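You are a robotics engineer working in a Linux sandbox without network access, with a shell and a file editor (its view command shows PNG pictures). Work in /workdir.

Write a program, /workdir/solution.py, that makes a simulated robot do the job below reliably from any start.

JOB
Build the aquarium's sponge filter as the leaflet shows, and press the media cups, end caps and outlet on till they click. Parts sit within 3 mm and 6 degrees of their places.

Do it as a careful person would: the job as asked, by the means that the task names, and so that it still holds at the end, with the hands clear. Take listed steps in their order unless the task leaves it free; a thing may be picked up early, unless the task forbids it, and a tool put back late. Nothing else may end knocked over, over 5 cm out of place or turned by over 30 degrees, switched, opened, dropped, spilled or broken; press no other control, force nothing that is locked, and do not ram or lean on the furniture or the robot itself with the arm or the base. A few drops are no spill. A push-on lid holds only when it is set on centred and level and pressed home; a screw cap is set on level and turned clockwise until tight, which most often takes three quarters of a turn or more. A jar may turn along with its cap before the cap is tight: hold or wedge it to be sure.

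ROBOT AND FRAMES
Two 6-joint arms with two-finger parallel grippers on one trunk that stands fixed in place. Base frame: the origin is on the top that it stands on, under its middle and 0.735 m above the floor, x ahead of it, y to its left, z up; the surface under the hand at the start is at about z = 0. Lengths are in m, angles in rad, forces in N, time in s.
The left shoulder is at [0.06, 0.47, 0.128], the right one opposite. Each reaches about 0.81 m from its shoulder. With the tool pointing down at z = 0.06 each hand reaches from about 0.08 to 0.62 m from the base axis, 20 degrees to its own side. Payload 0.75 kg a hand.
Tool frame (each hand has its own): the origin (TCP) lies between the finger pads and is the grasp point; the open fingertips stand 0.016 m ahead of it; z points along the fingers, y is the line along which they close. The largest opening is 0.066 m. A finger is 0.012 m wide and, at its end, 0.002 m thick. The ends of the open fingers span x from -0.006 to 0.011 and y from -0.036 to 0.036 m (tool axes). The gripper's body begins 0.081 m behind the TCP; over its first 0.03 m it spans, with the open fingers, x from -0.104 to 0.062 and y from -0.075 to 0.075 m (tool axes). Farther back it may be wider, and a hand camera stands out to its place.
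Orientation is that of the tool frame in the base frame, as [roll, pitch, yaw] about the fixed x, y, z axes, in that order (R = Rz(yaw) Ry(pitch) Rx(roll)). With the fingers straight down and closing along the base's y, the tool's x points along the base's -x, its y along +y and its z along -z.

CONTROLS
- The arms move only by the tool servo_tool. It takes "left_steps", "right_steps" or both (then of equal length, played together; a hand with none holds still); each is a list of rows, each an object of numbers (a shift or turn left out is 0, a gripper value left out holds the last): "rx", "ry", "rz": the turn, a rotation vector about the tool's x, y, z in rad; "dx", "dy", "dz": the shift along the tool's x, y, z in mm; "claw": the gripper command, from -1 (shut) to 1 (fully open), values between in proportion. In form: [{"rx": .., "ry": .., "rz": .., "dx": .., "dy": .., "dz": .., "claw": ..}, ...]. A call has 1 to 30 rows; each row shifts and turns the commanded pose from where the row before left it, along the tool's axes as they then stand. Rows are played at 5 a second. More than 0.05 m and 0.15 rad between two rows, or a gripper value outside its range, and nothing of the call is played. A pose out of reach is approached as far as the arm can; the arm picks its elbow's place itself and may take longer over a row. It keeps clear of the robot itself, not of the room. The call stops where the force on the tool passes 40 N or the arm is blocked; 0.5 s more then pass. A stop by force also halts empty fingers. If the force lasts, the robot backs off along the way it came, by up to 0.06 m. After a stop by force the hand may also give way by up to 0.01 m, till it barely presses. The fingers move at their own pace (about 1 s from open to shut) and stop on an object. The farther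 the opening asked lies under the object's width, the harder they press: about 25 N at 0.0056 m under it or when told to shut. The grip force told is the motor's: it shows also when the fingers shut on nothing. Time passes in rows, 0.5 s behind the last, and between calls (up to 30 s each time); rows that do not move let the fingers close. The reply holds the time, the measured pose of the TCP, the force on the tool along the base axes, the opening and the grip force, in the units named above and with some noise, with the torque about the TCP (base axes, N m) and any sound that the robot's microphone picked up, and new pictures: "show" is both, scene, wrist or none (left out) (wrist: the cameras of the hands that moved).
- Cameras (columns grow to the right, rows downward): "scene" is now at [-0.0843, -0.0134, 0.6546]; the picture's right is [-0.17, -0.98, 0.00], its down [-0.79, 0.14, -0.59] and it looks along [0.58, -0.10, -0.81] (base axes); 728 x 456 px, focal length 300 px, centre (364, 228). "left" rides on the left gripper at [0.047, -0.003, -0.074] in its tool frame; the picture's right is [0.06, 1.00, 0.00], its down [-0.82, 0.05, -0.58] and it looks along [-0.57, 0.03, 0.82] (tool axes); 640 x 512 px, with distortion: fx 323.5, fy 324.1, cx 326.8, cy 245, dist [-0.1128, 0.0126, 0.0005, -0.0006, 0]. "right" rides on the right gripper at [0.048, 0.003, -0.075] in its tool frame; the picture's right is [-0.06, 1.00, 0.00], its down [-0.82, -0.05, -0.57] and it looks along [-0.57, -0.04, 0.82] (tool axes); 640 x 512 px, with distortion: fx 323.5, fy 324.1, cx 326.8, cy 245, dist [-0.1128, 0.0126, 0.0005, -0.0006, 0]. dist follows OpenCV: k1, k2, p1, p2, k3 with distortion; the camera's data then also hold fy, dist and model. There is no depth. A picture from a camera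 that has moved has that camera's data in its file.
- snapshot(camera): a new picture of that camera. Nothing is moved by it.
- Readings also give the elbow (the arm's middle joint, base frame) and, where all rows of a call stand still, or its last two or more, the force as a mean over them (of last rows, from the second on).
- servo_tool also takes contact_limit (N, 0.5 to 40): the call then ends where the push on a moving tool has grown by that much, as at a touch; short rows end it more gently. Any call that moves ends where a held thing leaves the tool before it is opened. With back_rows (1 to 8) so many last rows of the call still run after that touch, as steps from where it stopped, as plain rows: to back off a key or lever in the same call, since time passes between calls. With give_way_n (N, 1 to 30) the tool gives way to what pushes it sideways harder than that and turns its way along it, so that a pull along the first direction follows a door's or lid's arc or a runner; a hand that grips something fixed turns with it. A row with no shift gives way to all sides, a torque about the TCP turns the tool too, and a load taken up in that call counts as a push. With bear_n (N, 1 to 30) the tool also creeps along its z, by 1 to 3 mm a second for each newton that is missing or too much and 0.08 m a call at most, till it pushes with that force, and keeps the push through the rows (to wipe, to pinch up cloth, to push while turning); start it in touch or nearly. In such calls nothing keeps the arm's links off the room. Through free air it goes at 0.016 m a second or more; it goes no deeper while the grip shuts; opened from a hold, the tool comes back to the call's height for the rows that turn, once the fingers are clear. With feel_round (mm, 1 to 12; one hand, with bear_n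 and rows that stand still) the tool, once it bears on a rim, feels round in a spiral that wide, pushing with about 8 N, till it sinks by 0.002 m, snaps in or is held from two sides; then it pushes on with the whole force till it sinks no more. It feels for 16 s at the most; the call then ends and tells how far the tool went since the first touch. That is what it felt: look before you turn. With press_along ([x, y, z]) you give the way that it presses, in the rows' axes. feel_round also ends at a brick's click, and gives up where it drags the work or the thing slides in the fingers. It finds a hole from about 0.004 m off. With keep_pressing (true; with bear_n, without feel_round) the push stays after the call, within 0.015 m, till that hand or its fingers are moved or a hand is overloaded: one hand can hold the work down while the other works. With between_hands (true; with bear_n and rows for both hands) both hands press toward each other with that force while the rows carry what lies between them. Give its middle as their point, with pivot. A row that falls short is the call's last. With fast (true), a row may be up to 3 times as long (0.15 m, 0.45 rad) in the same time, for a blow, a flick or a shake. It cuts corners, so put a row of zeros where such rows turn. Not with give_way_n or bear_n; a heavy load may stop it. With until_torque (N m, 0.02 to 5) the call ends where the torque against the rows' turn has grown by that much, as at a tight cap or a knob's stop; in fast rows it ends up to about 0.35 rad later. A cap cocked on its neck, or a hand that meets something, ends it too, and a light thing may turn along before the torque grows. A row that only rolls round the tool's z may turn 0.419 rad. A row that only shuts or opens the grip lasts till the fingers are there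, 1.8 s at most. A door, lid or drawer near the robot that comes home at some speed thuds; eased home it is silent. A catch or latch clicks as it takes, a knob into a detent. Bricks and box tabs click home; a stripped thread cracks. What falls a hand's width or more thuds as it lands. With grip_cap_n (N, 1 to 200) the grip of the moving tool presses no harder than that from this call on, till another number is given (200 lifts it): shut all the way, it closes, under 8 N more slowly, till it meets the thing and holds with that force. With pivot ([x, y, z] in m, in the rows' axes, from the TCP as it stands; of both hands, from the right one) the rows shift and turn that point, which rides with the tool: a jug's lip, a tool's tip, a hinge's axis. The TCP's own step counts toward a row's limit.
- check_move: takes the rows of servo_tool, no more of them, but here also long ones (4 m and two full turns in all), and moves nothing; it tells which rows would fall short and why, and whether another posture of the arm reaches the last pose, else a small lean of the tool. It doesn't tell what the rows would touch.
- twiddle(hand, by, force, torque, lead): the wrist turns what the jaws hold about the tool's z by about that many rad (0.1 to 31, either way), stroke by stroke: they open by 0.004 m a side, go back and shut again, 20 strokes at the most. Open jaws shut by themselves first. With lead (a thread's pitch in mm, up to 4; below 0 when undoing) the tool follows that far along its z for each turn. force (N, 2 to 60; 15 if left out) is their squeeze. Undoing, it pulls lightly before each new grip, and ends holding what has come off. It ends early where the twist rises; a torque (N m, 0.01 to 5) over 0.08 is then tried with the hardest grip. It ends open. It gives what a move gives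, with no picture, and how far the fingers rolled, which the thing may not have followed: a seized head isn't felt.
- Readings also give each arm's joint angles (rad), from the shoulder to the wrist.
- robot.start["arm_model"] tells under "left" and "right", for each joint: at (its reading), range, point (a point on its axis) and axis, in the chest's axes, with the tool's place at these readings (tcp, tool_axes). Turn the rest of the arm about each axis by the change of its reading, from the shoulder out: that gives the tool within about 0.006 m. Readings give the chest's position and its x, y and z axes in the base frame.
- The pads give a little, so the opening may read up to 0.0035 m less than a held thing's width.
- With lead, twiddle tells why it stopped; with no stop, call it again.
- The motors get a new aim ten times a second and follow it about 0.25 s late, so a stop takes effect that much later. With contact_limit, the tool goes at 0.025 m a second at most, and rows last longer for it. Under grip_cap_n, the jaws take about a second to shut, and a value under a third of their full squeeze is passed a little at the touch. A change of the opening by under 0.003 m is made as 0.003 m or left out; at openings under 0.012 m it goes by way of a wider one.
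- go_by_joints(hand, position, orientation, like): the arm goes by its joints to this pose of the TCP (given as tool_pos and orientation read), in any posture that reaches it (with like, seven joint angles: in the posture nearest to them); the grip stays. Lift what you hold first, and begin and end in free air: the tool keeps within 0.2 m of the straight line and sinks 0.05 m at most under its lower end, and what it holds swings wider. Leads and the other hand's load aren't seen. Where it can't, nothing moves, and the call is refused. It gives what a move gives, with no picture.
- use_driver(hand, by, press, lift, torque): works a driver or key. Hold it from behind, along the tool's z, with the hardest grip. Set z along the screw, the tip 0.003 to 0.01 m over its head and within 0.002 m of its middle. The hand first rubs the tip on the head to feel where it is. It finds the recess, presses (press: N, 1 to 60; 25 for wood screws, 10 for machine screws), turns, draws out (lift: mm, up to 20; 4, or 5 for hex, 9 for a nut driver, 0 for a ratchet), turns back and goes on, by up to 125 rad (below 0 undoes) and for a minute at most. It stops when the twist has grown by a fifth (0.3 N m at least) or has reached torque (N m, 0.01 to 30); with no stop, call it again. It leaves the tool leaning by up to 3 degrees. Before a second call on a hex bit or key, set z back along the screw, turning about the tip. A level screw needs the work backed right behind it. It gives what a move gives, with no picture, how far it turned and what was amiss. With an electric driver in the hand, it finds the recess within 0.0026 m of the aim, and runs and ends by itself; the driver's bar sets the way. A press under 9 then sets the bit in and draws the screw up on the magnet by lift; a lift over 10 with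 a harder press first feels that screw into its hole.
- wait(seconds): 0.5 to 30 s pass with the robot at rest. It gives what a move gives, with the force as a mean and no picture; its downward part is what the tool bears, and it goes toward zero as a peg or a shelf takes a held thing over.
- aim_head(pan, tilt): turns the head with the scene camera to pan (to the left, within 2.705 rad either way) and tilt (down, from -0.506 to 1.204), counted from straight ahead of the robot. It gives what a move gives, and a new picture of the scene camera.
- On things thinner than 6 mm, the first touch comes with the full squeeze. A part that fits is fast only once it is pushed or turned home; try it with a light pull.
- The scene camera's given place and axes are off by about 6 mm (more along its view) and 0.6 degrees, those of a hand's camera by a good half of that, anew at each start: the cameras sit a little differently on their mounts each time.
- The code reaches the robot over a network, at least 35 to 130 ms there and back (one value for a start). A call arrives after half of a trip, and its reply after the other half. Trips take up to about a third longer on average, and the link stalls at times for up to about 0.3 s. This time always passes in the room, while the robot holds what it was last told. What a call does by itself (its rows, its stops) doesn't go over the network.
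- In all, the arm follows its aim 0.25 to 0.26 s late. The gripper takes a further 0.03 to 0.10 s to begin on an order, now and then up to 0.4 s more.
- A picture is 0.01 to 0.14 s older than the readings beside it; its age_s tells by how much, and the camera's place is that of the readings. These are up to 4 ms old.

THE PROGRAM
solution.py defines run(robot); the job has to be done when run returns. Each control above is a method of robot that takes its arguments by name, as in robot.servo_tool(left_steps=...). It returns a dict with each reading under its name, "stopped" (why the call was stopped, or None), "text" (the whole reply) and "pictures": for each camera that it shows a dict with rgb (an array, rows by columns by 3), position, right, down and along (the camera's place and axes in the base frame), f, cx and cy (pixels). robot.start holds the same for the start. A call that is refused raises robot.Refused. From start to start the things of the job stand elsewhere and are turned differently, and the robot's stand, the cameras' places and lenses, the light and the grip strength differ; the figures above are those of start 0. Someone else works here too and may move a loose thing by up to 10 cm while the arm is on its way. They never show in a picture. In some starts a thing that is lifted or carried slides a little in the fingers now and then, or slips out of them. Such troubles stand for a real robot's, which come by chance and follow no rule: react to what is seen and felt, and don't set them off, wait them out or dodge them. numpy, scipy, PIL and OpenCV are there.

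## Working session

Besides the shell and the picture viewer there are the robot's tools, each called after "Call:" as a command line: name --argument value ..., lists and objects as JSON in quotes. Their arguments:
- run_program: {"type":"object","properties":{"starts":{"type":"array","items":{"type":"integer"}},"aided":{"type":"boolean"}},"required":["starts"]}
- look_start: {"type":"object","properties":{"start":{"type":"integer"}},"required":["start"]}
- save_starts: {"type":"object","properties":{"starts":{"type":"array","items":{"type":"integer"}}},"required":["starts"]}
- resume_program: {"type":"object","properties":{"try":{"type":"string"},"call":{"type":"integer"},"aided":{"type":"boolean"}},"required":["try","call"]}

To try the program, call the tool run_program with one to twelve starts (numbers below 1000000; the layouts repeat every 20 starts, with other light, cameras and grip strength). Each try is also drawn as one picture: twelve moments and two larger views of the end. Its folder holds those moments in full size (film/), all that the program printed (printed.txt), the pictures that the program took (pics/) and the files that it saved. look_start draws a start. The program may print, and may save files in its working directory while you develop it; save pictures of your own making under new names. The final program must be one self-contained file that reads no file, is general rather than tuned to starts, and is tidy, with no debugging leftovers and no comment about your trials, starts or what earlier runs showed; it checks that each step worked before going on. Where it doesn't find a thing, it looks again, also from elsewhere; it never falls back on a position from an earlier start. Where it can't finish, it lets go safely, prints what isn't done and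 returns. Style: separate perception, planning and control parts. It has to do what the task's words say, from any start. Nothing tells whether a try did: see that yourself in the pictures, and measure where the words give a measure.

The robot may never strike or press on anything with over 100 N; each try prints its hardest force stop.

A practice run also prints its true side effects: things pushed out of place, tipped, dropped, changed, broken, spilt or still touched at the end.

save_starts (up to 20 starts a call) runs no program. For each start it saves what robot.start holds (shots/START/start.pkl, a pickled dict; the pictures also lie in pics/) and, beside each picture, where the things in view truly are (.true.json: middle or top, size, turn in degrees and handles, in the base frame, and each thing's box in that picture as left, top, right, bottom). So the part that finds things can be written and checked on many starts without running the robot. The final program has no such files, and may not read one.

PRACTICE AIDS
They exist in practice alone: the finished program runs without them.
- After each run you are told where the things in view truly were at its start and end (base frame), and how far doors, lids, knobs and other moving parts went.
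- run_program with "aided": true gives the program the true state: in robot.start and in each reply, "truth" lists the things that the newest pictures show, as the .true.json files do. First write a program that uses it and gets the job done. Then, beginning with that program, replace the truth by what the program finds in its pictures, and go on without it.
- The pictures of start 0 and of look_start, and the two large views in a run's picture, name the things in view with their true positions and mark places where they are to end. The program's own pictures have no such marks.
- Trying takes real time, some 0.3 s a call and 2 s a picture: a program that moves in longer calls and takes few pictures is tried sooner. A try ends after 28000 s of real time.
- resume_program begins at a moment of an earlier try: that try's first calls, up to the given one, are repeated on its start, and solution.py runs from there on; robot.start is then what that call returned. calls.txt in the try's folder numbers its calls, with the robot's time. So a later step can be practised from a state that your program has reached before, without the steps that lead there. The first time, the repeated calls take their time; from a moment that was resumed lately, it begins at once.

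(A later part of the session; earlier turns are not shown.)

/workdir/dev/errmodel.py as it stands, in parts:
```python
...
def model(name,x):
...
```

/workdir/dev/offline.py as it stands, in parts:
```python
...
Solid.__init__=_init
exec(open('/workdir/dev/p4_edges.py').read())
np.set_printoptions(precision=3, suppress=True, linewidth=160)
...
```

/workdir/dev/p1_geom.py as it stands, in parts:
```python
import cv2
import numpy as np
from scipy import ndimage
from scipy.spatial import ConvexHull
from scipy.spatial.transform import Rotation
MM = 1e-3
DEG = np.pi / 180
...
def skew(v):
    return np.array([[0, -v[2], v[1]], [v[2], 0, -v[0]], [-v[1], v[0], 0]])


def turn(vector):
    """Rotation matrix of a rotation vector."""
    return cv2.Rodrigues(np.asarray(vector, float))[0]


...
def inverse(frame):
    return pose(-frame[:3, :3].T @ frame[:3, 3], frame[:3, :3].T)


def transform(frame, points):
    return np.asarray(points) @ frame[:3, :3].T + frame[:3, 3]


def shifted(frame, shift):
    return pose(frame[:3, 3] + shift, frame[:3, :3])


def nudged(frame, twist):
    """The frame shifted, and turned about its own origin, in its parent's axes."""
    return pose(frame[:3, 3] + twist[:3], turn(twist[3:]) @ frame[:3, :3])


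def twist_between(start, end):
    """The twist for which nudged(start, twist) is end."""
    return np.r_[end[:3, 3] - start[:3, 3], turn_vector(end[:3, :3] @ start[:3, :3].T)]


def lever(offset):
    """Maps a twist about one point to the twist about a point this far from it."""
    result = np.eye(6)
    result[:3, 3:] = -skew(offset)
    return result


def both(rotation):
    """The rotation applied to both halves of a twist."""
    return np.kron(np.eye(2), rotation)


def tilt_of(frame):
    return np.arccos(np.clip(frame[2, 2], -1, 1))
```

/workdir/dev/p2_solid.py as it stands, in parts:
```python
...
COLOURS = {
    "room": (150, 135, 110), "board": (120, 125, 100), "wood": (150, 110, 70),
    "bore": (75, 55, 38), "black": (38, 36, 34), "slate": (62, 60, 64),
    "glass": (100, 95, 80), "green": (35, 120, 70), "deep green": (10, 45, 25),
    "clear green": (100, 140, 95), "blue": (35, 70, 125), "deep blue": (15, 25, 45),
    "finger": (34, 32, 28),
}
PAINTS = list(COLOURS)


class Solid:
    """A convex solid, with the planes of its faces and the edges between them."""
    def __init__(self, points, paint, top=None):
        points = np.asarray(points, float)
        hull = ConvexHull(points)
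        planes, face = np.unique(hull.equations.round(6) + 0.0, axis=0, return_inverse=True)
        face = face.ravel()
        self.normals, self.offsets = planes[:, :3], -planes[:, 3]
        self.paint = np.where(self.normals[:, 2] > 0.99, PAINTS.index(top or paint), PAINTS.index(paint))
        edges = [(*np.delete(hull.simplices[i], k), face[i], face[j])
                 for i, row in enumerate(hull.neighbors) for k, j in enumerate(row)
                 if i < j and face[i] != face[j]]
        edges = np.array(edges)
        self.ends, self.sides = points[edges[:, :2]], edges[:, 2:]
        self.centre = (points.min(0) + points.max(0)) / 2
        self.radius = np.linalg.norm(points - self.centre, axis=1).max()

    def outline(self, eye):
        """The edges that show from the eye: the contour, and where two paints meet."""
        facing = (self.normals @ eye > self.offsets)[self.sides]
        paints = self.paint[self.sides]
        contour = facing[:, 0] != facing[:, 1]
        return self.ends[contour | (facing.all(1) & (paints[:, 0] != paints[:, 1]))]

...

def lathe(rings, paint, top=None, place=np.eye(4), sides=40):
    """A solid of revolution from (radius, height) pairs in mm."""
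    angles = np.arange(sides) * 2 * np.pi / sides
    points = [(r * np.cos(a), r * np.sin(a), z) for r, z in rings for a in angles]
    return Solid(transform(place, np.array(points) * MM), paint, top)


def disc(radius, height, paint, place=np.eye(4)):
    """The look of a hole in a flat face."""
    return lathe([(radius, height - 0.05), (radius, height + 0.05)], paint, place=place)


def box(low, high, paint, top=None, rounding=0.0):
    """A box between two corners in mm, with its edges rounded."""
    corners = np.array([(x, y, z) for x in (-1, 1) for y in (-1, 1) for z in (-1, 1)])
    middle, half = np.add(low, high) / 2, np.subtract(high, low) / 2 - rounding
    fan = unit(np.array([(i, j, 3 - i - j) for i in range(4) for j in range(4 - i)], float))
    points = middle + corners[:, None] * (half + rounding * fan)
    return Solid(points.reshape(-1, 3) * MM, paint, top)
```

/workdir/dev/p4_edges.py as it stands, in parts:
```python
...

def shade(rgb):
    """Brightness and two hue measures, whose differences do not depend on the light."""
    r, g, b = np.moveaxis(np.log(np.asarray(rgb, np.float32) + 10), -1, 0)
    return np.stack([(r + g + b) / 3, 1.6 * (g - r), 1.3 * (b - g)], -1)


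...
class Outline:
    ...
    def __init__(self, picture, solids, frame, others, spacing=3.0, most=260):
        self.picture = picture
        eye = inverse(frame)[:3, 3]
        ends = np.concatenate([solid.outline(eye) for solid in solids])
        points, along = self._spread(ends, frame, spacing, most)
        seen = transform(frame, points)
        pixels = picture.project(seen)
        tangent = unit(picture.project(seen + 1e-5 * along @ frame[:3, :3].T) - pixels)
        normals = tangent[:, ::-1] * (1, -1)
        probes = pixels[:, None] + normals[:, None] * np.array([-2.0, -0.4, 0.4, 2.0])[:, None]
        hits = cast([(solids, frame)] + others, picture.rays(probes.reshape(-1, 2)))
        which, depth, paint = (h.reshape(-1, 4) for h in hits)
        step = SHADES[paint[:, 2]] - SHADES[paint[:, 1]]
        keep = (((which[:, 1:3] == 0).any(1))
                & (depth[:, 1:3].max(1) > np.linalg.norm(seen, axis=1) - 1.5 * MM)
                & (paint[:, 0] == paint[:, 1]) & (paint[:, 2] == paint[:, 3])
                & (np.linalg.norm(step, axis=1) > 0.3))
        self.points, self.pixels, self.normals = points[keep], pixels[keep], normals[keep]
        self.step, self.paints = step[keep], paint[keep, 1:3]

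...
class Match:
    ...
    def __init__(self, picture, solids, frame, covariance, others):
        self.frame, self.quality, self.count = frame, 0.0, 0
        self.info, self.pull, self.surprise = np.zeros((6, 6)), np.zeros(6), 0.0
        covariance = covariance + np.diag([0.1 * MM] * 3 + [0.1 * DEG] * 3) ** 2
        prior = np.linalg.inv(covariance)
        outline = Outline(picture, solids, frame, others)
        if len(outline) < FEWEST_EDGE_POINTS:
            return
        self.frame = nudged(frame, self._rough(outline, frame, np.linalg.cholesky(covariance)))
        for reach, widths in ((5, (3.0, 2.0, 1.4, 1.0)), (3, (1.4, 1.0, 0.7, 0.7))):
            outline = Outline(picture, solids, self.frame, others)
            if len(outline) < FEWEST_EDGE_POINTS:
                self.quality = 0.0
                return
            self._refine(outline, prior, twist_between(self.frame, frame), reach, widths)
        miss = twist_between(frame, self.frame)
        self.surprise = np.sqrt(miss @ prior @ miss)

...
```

```bash
cd /workdir/dev; python3 - <<'E'
s=open('p2_solid.py').read()
s=s.replace('''    "finger": (34, 32, 28),
}''','''    "finger": (34, 32, 28), "paper": (170, 165, 150), "unsure": (40, 38, 34),
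}''')
s=s.replace('''        self.ends, self.sides = points[edges[:, :2]], edges[:, 2:]
''','''        self.ends, self.sides = points[edges[:, :2]], edges[:, 2:]
        self.triangles = points[hull.simplices]
''')
s=s.replace('''    def outline(self, eye):''','''    def moved(self, frame):
        """A copy of the solid, carried to another place."""
        other = copy.copy(self)
        other.normals = self.normals @ frame[:3, :3].T
        other.offsets = self.offsets + other.normals @ frame[:3, 3]
        other.ends, other.triangles, other.centre = (
            transform(frame, p) for p in (self.ends, self.triangles, self.centre))
        return other

    def skin(self, spacing):
        """Points spread over the surface, with the corners among them."""
        n = int(2 * self.radius / spacing) + 2
        shares = np.array([(i, j, n - i - j) for i in range(n + 1) for j in range(n + 1 - i)]) / n
        corners = np.unique(self.triangles.reshape(-1, 3), axis=0)
        points = np.vstack([corners, (shares @ self.triangles).reshape(-1, 3)])
        chosen = np.unique(np.floor(points / spacing), axis=0, return_index=True)[1]
        return points[np.union1d(chosen, np.arange(8))]

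    def gap(self, points):
        """Distance of points from the solid (below zero inside it), up to FAR."""
        result = np.full(points.shape[:-1], FAR)
        near = ((points - self.centre) ** 2).sum(-1) < (self.radius + FAR) ** 2
        result[near] = (points[near] @ self.normals.T - self.offsets).max(1).clip(None, FAR)
        return result

    def outline(self, eye):''')
open('p2_solid.py','w').write(s)
s=open('p1_geom.py').read()
s=s.replace('import cv2\n','import copy\nfrom collections import namedtuple\n\nimport cv2\n')
s=s.replace('''def transform(frame, points):
    return np.asarray(points) @ frame[:3, :3].T + frame[:3, 3]
''','''def transform(frame, points):
    """Points (n x 3) carried by one frame, or by each of a stack of frames."""
    moved = np.asarray(points) @ np.swapaxes(frame[..., :3, :3], -1, -2)
    return moved + (frame[:3, 3] if frame.ndim == 2 else frame[..., None, :3, 3])
''')
s=s.replace('''def shifted(frame, shift):
    return pose(frame[:3, 3] + shift, frame[:3, :3])
''','''def shifted(frame, shift):
    result = frame.copy()
    result[..., :3, 3] += shift
    return result


def about(axis, angle):
    """A pose, or a stack of them, turned about a unit axis through the origin."""
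    angle, cross = np.asarray(angle)[..., None, None], np.pad(skew(axis), (0, 1))
    return np.eye(4) + np.sin(angle) * cross + (1 - np.cos(angle)) * cross @ cross
''')
s=s.replace('''def tilt_of(frame):''','''def spread(shift, angle):
    """Covariance of a twist from standard deviations in mm and degrees."""
    return np.diag(np.r_[np.ones(3) * shift * MM, np.ones(3) * angle * DEG] ** 2)


def tilt_of(frame):''')
open('p1_geom.py','w').write(s)
s=open('p4_edges.py').read()
s=s.replace('''                & (np.linalg.norm(step, axis=1) > 0.3))''','''                & (paint != PAINTS.index("unsure")).all(1) & (np.linalg.norm(step, axis=1) > 0.3))''')
s=s.replace('''        covariance = covariance + np.diag([0.1 * MM] * 3 + [0.1 * DEG] * 3) ** 2''','''        covariance = covariance + spread(0.15, 0.15)''')
s=s.replace('''def shade(rgb):''','''PIXEL_CENTRE = 0.5
FEWEST_EDGE_POINTS = 12
EDGE_NOISE = 0.6


def shade(rgb):''')
open('p4_edges.py','w').write(s)
s=open('p2_solid.py').read()
s=s.replace('PAINTS = list(COLOURS)\n','PAINTS = list(COLOURS)\nFAR = 30 * MM\n')
open('p2_solid.py','w').write(s)
E
cat > p3_parts.py <<'E'


class Shape:
    """Solids in a common frame, and points on them for checks of clearance."""

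    def __init__(self, solids, spacing=8):
        self.solids = solids
        self.points = np.vstack([solid.skin(spacing * MM) for solid in solids])
        self.centre = (self.points.min(0) + self.points.max(0)) / 2
        self.reach = np.linalg.norm(self.points - self.centre, axis=1).max()


Grip = namedtuple("Grip", "point width spins cost")
ANY_SPIN = np.arange(0, 360, 15) * DEG


def grip_at(height, width, cost=0.0, spins=ANY_SPIN, aside=0.0):
    """A place to take a part (mm), and the turns about its axis that the jaws may have."""
    return Grip(np.array([aside, 0, height]) * MM, width * MM, np.array(spins), cost)


class Kind(Shape):
    """A sort of thing.  Its frame is in the middle of its underside, z along its axis."""

    def __init__(self, name, solids, grips=(), keyed=False, spacing=8):
        super().__init__(solids, spacing)
        self.name, self.grips, self.keyed = name, grips, keyed
        self.height = self.points[:, 2].max()


BOARD_TOP = 9 * MM
STUD_PITCH = 64.2
SPOUT = pose((0, 0, 22.6 * MM), turn(-Y * np.pi / 2))

FOOT = Kind("foot", [box((-34.9, -100, 0), (34.9, 100, 24.2), "black", rounding=5)] + [
    solid.moved(pose((0, y * MM, 0))) for y in (-STUD_PITCH, 0, STUD_PITCH)
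    for solid in (lathe([(7.9, 24.2), (7.9, 33.1), (6.6, 34.4)], "green"), disc(4.9, 34.4, "black"))
], keyed=True)
CUP = Kind("media cup", [
    lathe([(25, 0), (25, 12)], "black"), lathe([(24.4, 12), (24.4, 34)], "glass"),
    lathe([(25, 34), (25, 46)], "black", "slate"), disc(8.3, 46, "black"),
], [grip_at(36, 50), grip_at(28, 50, 1)])
TUBE = Kind("lift tube", [
    lathe([(13.3, 0), (13.3, 16.4), (9.7, 20)], "black"),
    lathe([(8.7, 20), (8.7, 159), (7.7, 160)], "clear green"),
], [grip_at(80, 17.4), grip_at(100, 17.4, 1), grip_at(125, 17.4, 3)])
STRAINER = Kind("strainer", [
    lathe([(6.6, 0), (7.6, 1), (7.6, 11.5)], "green"), lathe([(13.9, 11.5), (13.9, 15.2)], "green"),
    lathe([(7.9, 15.2), (7.9, 85.2), (6.8, 86.3)], "green"),
], [grip_at(45, 15.8), grip_at(60, 15.8, 0.5), grip_at(74, 15.8, 1.5)])
SPONGE = Kind("sponge", [lathe([(25.7, 0), (25.7, 60.2)], "blue"), disc(8.3, 60.2, "deep blue")],
              [grip_at(42, 51.4), grip_at(32, 51.4, 0.5)])
CAP = Kind("end cap", [lathe([(13.85, 0), (13.85, 16.3), (12.2, 18)], "black")], [grip_at(12, 27.7)])
OUTLET = Kind("outlet", [
    lathe([(13.5, 0), (13.5, 31.1), (9.6, 35)], "green"), disc(9.1, 0, "deep green"),
    lathe([(8.25, 0), (8.25, 26.1)], "green").moved(SPOUT), disc(6.7, 26.1, "black").moved(SPOUT),
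], [grip_at(22.6, 27, spins=(0, np.pi)), grip_at(22.6, 39.6, spins=(-np.pi / 2, np.pi / 2), aside=-6.3)],
    keyed=True)
BLOCK = Kind("block", [box((-20.1, -20.1, 0), (20.1, 20.1, 13.6), "wood"), disc(9, 13.6, "bore")], keyed=True)
BOARD = Kind("board", [box((-162, -439.5, -9), (162, 439.5, 0), "board")], keyed=True, spacing=100)
TABLE = [box((-150, -650, -20), (750, 650, 0), "wood")]

Step = namedtuple("Step", "kind seat depth clicks")


def steps_for(kind, studs, height, depth, clicks):
    """Where parts belong in the foot's frame, and how far they slide on to get there (mm)."""
    return [Step(kind, pose(np.array([0, stud * STUD_PITCH, height]) * MM), depth * MM, clicks)
            for stud in studs]


LEAFLET = (steps_for(CUP, (1, -1), 24.2, 10.2, True) + steps_for(TUBE, (0,), 24.2, 10.2, False)
           + steps_for(STRAINER, (1, -1), 58.7, 11.5, False) + steps_for(SPONGE, (1, -1), 73.9, 71.1, False)
           + steps_for(CAP, (1, -1), 134.5, 10.5, True) + steps_for(OUTLET, (0,), 172.2, 12, True))


def finger(side):
    """One finger in the tool's frame with the jaws shut: blade, root and knuckle."""
    tip = [(x, y, 16.6) for x in (-2.4, 7.6) for y in (0, 1.6)]
    waist = [(-21.6, 5.3, -36.6), (-21.6, 20, -36.6), (18.2, 5.3, -36.6), (18.2, 25.1, -36.6)]
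    root = [(x, y, -74) for x in (-35, 19.7) for y in (9.1, 29)]
    knuckle = [(16.1 + 10.9 * np.cos(a), y, 10.9 * np.sin(a) - 50)
               for a in np.arange(16) * np.pi / 8 for y in (6.5, 30.5)]
    return Shape([Solid(np.array(corners) * (MM, side * MM, MM), "finger")
                  for corners in (tip + waist, waist + root, knuckle)], 7)


FINGERS = {side: finger(side) for side in (-1, 1)}
WIDEST = 66 * MM
PAD = np.array([2.6, 0, 9]) * MM
PALM = Shape([box(low, high, "unsure") for low, high in (
    ((-28, -76, -112), (28, 76, -77)), ((30, -16, -102), (64, 16, -72)),
    ((-106, -38, -155), (-25, 38, -84)), ((-32, -35, -225), (32, 35, -112)))], 12)
FOREARM = Shape([box((-38, -45, -30), (38, 45, 320), "unsure")], 25)
UPPER_ARM = Shape([box((-85, -60, -40), (45, 60, 330), "unsure")], 40)
E
cat > p5_belief.py <<'E'


# ======================================================================
# Perception, part 2: one Kalman filter for the poses of arms, cameras and things.
# ======================================================================

class Belief:
    """The joint uncertainty of its members.  It also stands for the base frame."""

    pose = np.eye(4)

    def __init__(self):
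        self.covariance, self.members = np.zeros((0, 0)), []

    def enrol(self, member, covariance):
        first = len(self.covariance)
        self.covariance = block_diag(self.covariance, covariance)
        self.members.append(member)
        return slice(first, len(self.covariance))

    def slopes(self):
        return np.zeros((6, len(self.covariance)))

    def restate(self, slot, slopes, noise=0.0):
        """Makes the errors in a slot a linear function of all present errors, plus noise."""
        self.covariance[slot] = slopes @ self.covariance
        self.covariance[:, slot] = self.covariance @ slopes.T
        self.covariance[slot, slot] += noise

    def update(self, slopes, miss, noise):
        shared = self.covariance @ slopes.T
        gain = np.linalg.solve(slopes @ shared + noise, shared.T).T
        self.covariance -= gain @ shared.T
        self.covariance = (self.covariance + self.covariance.T) / 2
        for member in self.members:
            member.correct(gain[member.slot] @ miss)


class Frame:
    """A frame with an uncertain pose in its parent."""

    def __init__(self, belief, parent, local, covariance):
        self.belief, self.parent, self.local = belief, parent, local
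        self.slot = belief.enrol(self, covariance)

    @property
    def pose(self):
        return self.parent.pose @ self.local

    def correct(self, change):
        self.local = nudged(self.local, change)

    def slopes(self):
        """How the pose in the base frame depends on the filter's errors."""
        axes = self.parent.pose[:3, :3]
        result = lever(axes @ self.local[:3, 3]) @ self.parent.slopes()
        result[:, self.slot] += both(axes)
        return result

    def seen_from(self, other):
        """The pose in another frame, and its slopes."""
        own, base = self.pose, other.pose
        slopes = self.slopes() - lever(own[:3, 3] - base[:3, 3]) @ other.slopes()
        return inverse(base) @ own, both(base[:3, :3].T) @ slopes

    def doubt_from(self, other):
        slopes = self.seen_from(other)[1]
        return slopes @ self.belief.covariance @ slopes.T

    def attach(self, parent):
        """From now on the frame moves with another parent."""
        self.local, slopes = self.seen_from(parent)
        self.belief.restate(self.slot, slopes)
        self.parent = parent

    def place(self, parent, local, covariance):
        """Forgets the old pose for a new one."""
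        self.parent, self.local = parent, local
        self.belief.restate(self.slot, self.belief.slopes(), covariance)

    def loosen(self, covariance, pivot=np.zeros(3)):
        """Allows for a move of this size, in the parent's axes and about a point of the frame."""
        carry = lever(-self.local[:3, :3] @ pivot)
        self.belief.covariance[self.slot, self.slot] += carry @ covariance @ carry.T

    def fade(self, kept, covariance):
        """Lets part of a passing error go, and a new one come."""
        slopes = self.belief.slopes()
        slopes[:, self.slot] = kept * np.eye(6)
        self.belief.restate(self.slot, slopes, (1 - kept ** 2) * covariance)
        self.local = nudged(np.eye(4), kept * twist_between(np.eye(4), self.local))


class Body(Frame):
    """A thing in the room."""

    def __init__(self, kind, belief, parent, local, covariance):
        super().__init__(belief, parent, local, covariance)
        self.kind = kind


class Chain:
    """The kinematics of an arm: waist, shoulder, elbow, forearm roll, wrist and tool roll."""

    AXES = (Z, Y, Y, Z, Y, Z)
    LOW = np.array([-150, -60, 14, -150, 12, -165]) * DEG
    HIGH = np.array([150, 75, 155, 150, 119, 165]) * DEG

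    def __init__(self, model, chest):
        joints = np.array(model["point"] + [model["tcp"]])[[1, 3, 5, 7]] + chest
        self.shoulder = joints[0]
        self.upper, self.fore, self.hand = np.linalg.norm(np.diff(joints, axis=0), axis=1)

    def frames(self, angles):
        """The frame behind each joint, and that of the tool; for one posture or a stack."""
        frame, result = pose(self.shoulder), []
        for index, length in enumerate((0, 0, self.upper, 0, self.fore, 0)):
            frame = frame @ pose(length * Z) @ about(self.AXES[index], angles[..., index])
            result.append(frame)
        return result + [frame @ pose(self.hand * Z)]

    def tool(self, angles):
        return self.frames(angles)[-1]

    def solve(self, tool):
        """Joint angles, elbow up, for one pose or a stack.  Out of reach the arm stretches."""
        wrist = tool[..., :3, 3] - self.hand * tool[..., :3, 2] - self.shoulder
        x, y, z = np.moveaxis(wrist, -1, 0)
        cosine = (x * x + y * y + z * z - self.upper ** 2 - self.fore ** 2) / (2 * self.upper * self.fore)
        waist, elbow = np.arctan2(y, x), np.arccos(np.clip(cosine, -1, 1))
        shoulder = (np.arctan2(np.hypot(x, y), z)
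                    - np.arctan2(self.fore * np.sin(elbow), self.upper + self.fore * np.cos(elbow)))
        rest = about(Y, -shoulder - elbow) @ about(Z, -waist) @ tool
        return np.stack([waist, shoulder, elbow, np.arctan2(rest[..., 1, 2], rest[..., 0, 2]),
                         np.arccos(np.clip(rest[..., 2, 2], -1, 1)),
                         np.arctan2(rest[..., 2, 1], -rest[..., 2, 0])], -1)

    def room(self, angles):
        """How far the joint nearest to its limit is from it."""
        return np.minimum(angles - self.LOW, self.HIGH - angles).min(-1)

    def jacobian(self, angles):
        *joints, tool = self.frames(angles)
        axes = np.array([frame[:3, :3] @ axis for frame, axis in zip(joints, self.AXES)])
        arms = tool[:3, 3] - np.array([frame[:3, 3] for frame in joints])
        return np.hstack([np.cross(axes, arms), axes]).T

    def weight(self, angles):
        """Rough torque of the arm's weight on each joint, as a share of its largest."""
        _, upper, fore, _, hand, _, _ = self.frames(angles)
        lean = [np.cross(frame[..., :3, 2], -Z) for frame in (upper, fore, hand)]
        loads = (0.55 * lean[0] + 0.35 * lean[1] + 0.1 * lean[2], 0.8 * lean[1] + 0.2 * lean[2], lean[2])
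        result = np.zeros(np.shape(angles))
        for joint, frame, load in zip((1, 2, 4), (upper, fore, hand), loads):
            result[..., joint] = (frame[..., :3, 1] * load).sum(-1)
        return result


class Linkage:
    """Where an arm truly is: offsets and sag of its joints, shifts of its base and tool."""

    PRIOR = np.diag(np.r_[[2 * DEG] * 3, [3 * DEG] * 3, [0.5 * DEG] * 6, [6 * MM] * 3, [1.5 * MM] * 3] ** 2)

    def __init__(self, belief, chain):
        self.belief, self.chain, self.errors = belief, chain, np.zeros(len(self.PRIOR))
        self.slot = belief.enrol(self, self.PRIOR)
        self.set(np.zeros(6))

    def set(self, read):
        """Takes the joint angles as they are read."""
        offsets, sag, base, tool = np.split(self.errors, [6, 12, 15])
        self.read, self.weight = read, self.chain.weight(read)
        self.angles = read + offsets + sag * self.weight
        self.pose = pose(base) @ self.chain.tool(self.angles) @ pose(tool)
        self._slopes = None

    def correct(self, change):
        self.errors += change
        self.set(self.read)

    def slopes(self):
        if self._slopes is None:
            joints, shift = self.chain.jacobian(self.angles), np.eye(6, 3)
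            self._slopes = np.hstack([joints, joints * self.weight, shift, shift @ self.pose[:3, :3]])
        result = self.belief.slopes()
        result[:, self.slot] = self._slopes
        return result

    def solve(self, frame):
        """The true joint angles for a pose, or a stack of them."""
        return self.chain.solve(pose(-self.errors[12:15]) @ frame @ pose(-self.errors[15:]))

    def frames(self, angles):
        """The true frames of upper arm, forearm and tool at true joint angles."""
        _, upper, _, fore, _, _, tool = (pose(self.errors[12:15]) @ f for f in self.chain.frames(angles))
        return upper, fore, tool @ pose(self.errors[15:])

    def as_read(self, angles):
        """What the joints would read at these true angles."""
        rough = angles - self.errors[:6]
        return rough - self.errors[6:12] * self.chain.weight(rough)
E
sed -i 's/^from scipy.spatial import ConvexHull/from scipy.linalg import block_diag\nfrom scipy.spatial import ConvexHull/' p1_geom.py
python3 - <<'E'
s=open('/workdir/dev/p2_solid.py').read()
s=s.replace('def lathe(rings, paint, top=None, place=np.eye(4), sides=40):','def lathe(rings, paint, top=None, sides=40):').replace('Solid(transform(place, np.array(points) * MM), paint, top)','Solid(np.array(points) * MM, paint, top)')
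s=s.replace('def disc(radius, height, paint, place=np.eye(4)):','def disc(radius, height, paint):').replace('paint, place=place)','paint)')
open('/workdir/dev/p2_solid.py','w').write(s)
E
cd /workdir; OPENBLAS_NUM_THREADS=1 python3 - <<'E'
import time,pickle; t=time.time()
for f in ('p1_geom','p2_solid','p3_parts','p4_edges','p5_belief'): exec(open(f'/workdir/dev/{f}.py').read())
print(time.time()-t,[(k.name,len(k.points)) for k in (FOOT,CUP,TUBE,STRAINER,SPONGE,CAP,OUTLET)],len(FINGERS[1].points),len(PALM.points),len(FOREARM.points),len(UPPER_ARM.points))
s=pickle.load(open('shots/0/start.pkl','rb'))
for h in ('left','right'):
    c=Chain(s['arm_model'][h],s['chest position']); T=pose(s[h+'_tool_pos'],Rotation.from_euler('xyz',s[h+'_orientation']).as_matrix()); q=c.solve(T); print(np.degrees(q),np.degrees(s[h+'_joint angles']),abs(c.tool(q)-T).max(),c.weight(q))
E
```

```text
0.44217872619628906 [('foot', 724), ('media cup', 343), ('lift tube', 272), ('strainer', 78), ('sponge', 293), ('end cap', 48), ('outlet', 165)] 311 769 188 152
[-5.28696383e+01  3.21705132e+01  5.05006322e+01  5.31447399e-02
  9.83410525e+01 -5.25950731e+01] [52.88400449 20.91295952  0.         61.87944187  0.         98.31955764
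 52.48293403] 2.220446049250313e-16 [ 0.          0.63821648  0.7899312   0.         -0.0176652   0.        ]
[ 5.15327156e+01  2.52430851e+01  6.07332751e+01 -4.84658808e-02
  9.49091505e+01  5.13198505e+01] [51.62349734 13.9801702   0.         71.90620329  0.         94.99640243
 51.27972266] 1.1102230246251565e-16 [ 0.          0.58214464  0.79493725  0.         -0.01545443  0.        ]
```

```bash
cd /workdir; cat > dev/lag4.py <<'E'
import pickle
for f in ('p1_geom','p2_solid','p3_parts','p4_edges','p5_belief'): exec(open(f'/workdir/dev/{f}.py').read())
np.set_printoptions(precision=2,linewidth=200,floatmode='fixed',sign=' ',suppress=True)
def tool_of(o,h): return pose(o[h+'_tool_pos'],Rotation.from_euler('xyz',o[h+'_orientation']).as_matrix())
DS=[]
for run in ('007_start0','007_start5','007_start7'):
  L=pickle.load(open(f'/workdir/runs/{run}/log.pkl','rb'))
  for h in ('left','right'):
    c=Chain(L[0][1]['arm_model'][h],L[0][1]['chest position']); T0=tool_of(L[0][1],h)
    E=pose(T0[:3,3]+[0,0,0.008],np.diag([-1.,1,-1]))@inverse(T0)
    q=np.array([c.solve(tool_of(l[1],h)) for l in L[1:]]); qc=np.array([c.solve(E@pose(*l[2][h])) for l in L[1:]])
    DS.append((c,q,qc,[l[0] for l in L[1:]]))
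rows=[];b=[];js=[]
for k,(c,q,qc,tags) in enumerate(DS):
    dq=np.degrees(np.diff(q,axis=0,prepend=q[:1])); lag=np.degrees(qc-q); W=c.weight(q)
    for i in range(len(q)):
        M=np.degrees(np.linalg.inv(c.jacobian(q[i])))[:,:3]*MM
        for j in range(6):
            if abs(dq[i,j])>0.2 and tags[i]!='wait':
                e=np.eye(6)[j]; s=np.sign(dq[i,j]); big=abs(dq[i,j])>1.5
                rows.append(np.r_[e*s*(not big),e*s*big,e*W[i,j],e*s*(abs(W[i,j])-[0,.6,.8,0,.3,0][j]),np.kron(np.eye(6)[k],M[j])]); b.append(lag[i,j]); js.append(j)
A=np.array(rows);b=np.array(b);js=np.array(js); x=np.linalg.solve(A.T@A+np.eye(A.shape[1])*0.003,A.T@b); r=b-A@x
print(x.reshape(-1,6)); print('res',np.array([r[js==j].std() for j in range(6)]))
from scipy.optimize import minimize
def err(p,show=False):
    h,g,creep=p[:6]*DEG,np.array([0,p[6],p[7],0,p[8],0])*DEG,p[9:15]; E=[];tg=[]
    for c,q,qc,tags,J,W in DS2:
        s=np.zeros(6)
        for i in range(1,len(q)):
            free=s+qc[i]-qc[i-1]-g*(W[i]-W[i-1]); pred=free-np.clip(free,-h,h)*(1-creep); dq=q[i]-q[i-1]
            s=np.clip(free-dq,-h,h)
            if tags[i] in('rnd','line','still'): E.append(J[i]@(dq-pred)*np.r_[[1000]*3,[150]*3]); tg.append(tags[i])
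    E=np.array(E); tg=np.array(tg)
    if show:
        for t in ('rnd','line','still'): print(t,E[tg==t].std(0))
    return (E**2).mean()
DS2=[(c,q,qc,t,[c.jacobian(a) for a in q],c.weight(q)) for c,q,qc,t in DS]
p=np.r_[.2,.65,.55,.28,.27,.25,-1.2,-.7,-.2,[0.05]*6]; err(p,1)
p=minimize(err,p,method='L-BFGS-B',options=dict(maxiter=25)).x; print(p); err(p,1)
E
OPENBLAS_NUM_THREADS=1 python3 dev/lag4.py
```

```text
[[ 0.22  0.67  0.43  0.12  0.22  0.13]
 [ 0.14  0.75  0.46  0.23  0.26  0.21]
 [ 0.00 -1.53 -0.48  0.00  0.05  0.00]
 [ 0.00  0.77  0.42  0.00  0.06  0.00]
 [-1.27 -1.07  0.57  0.83  0.82  1.31]
 [-1.21 -0.41  2.24 -0.19  1.24  1.66]
 [-1.72 -1.10  0.97  0.60  2.18  1.99]]
res [ 0.23  0.23  0.26  0.22  0.22  0.30]
rnd [ 0.92  1.02  1.75  0.69  0.61  0.56]
line [ 0.55  0.52  1.13  0.32  0.30  0.26]
still [ 0.19  0.27  0.32  0.17  0.19  0.13]
[ 0.19  0.78  0.64  0.24  0.45  0.32 -1.61 -0.61 -0.17  0.15  0.10  0.25  0.22  0.47  0.34]
rnd [ 0.89  0.95  1.52  0.61  0.58  0.51]
line [ 0.57  0.51  1.02  0.32  0.30  0.25]
still [ 0.26  0.29  0.42  0.24  0.23  0.18]
```

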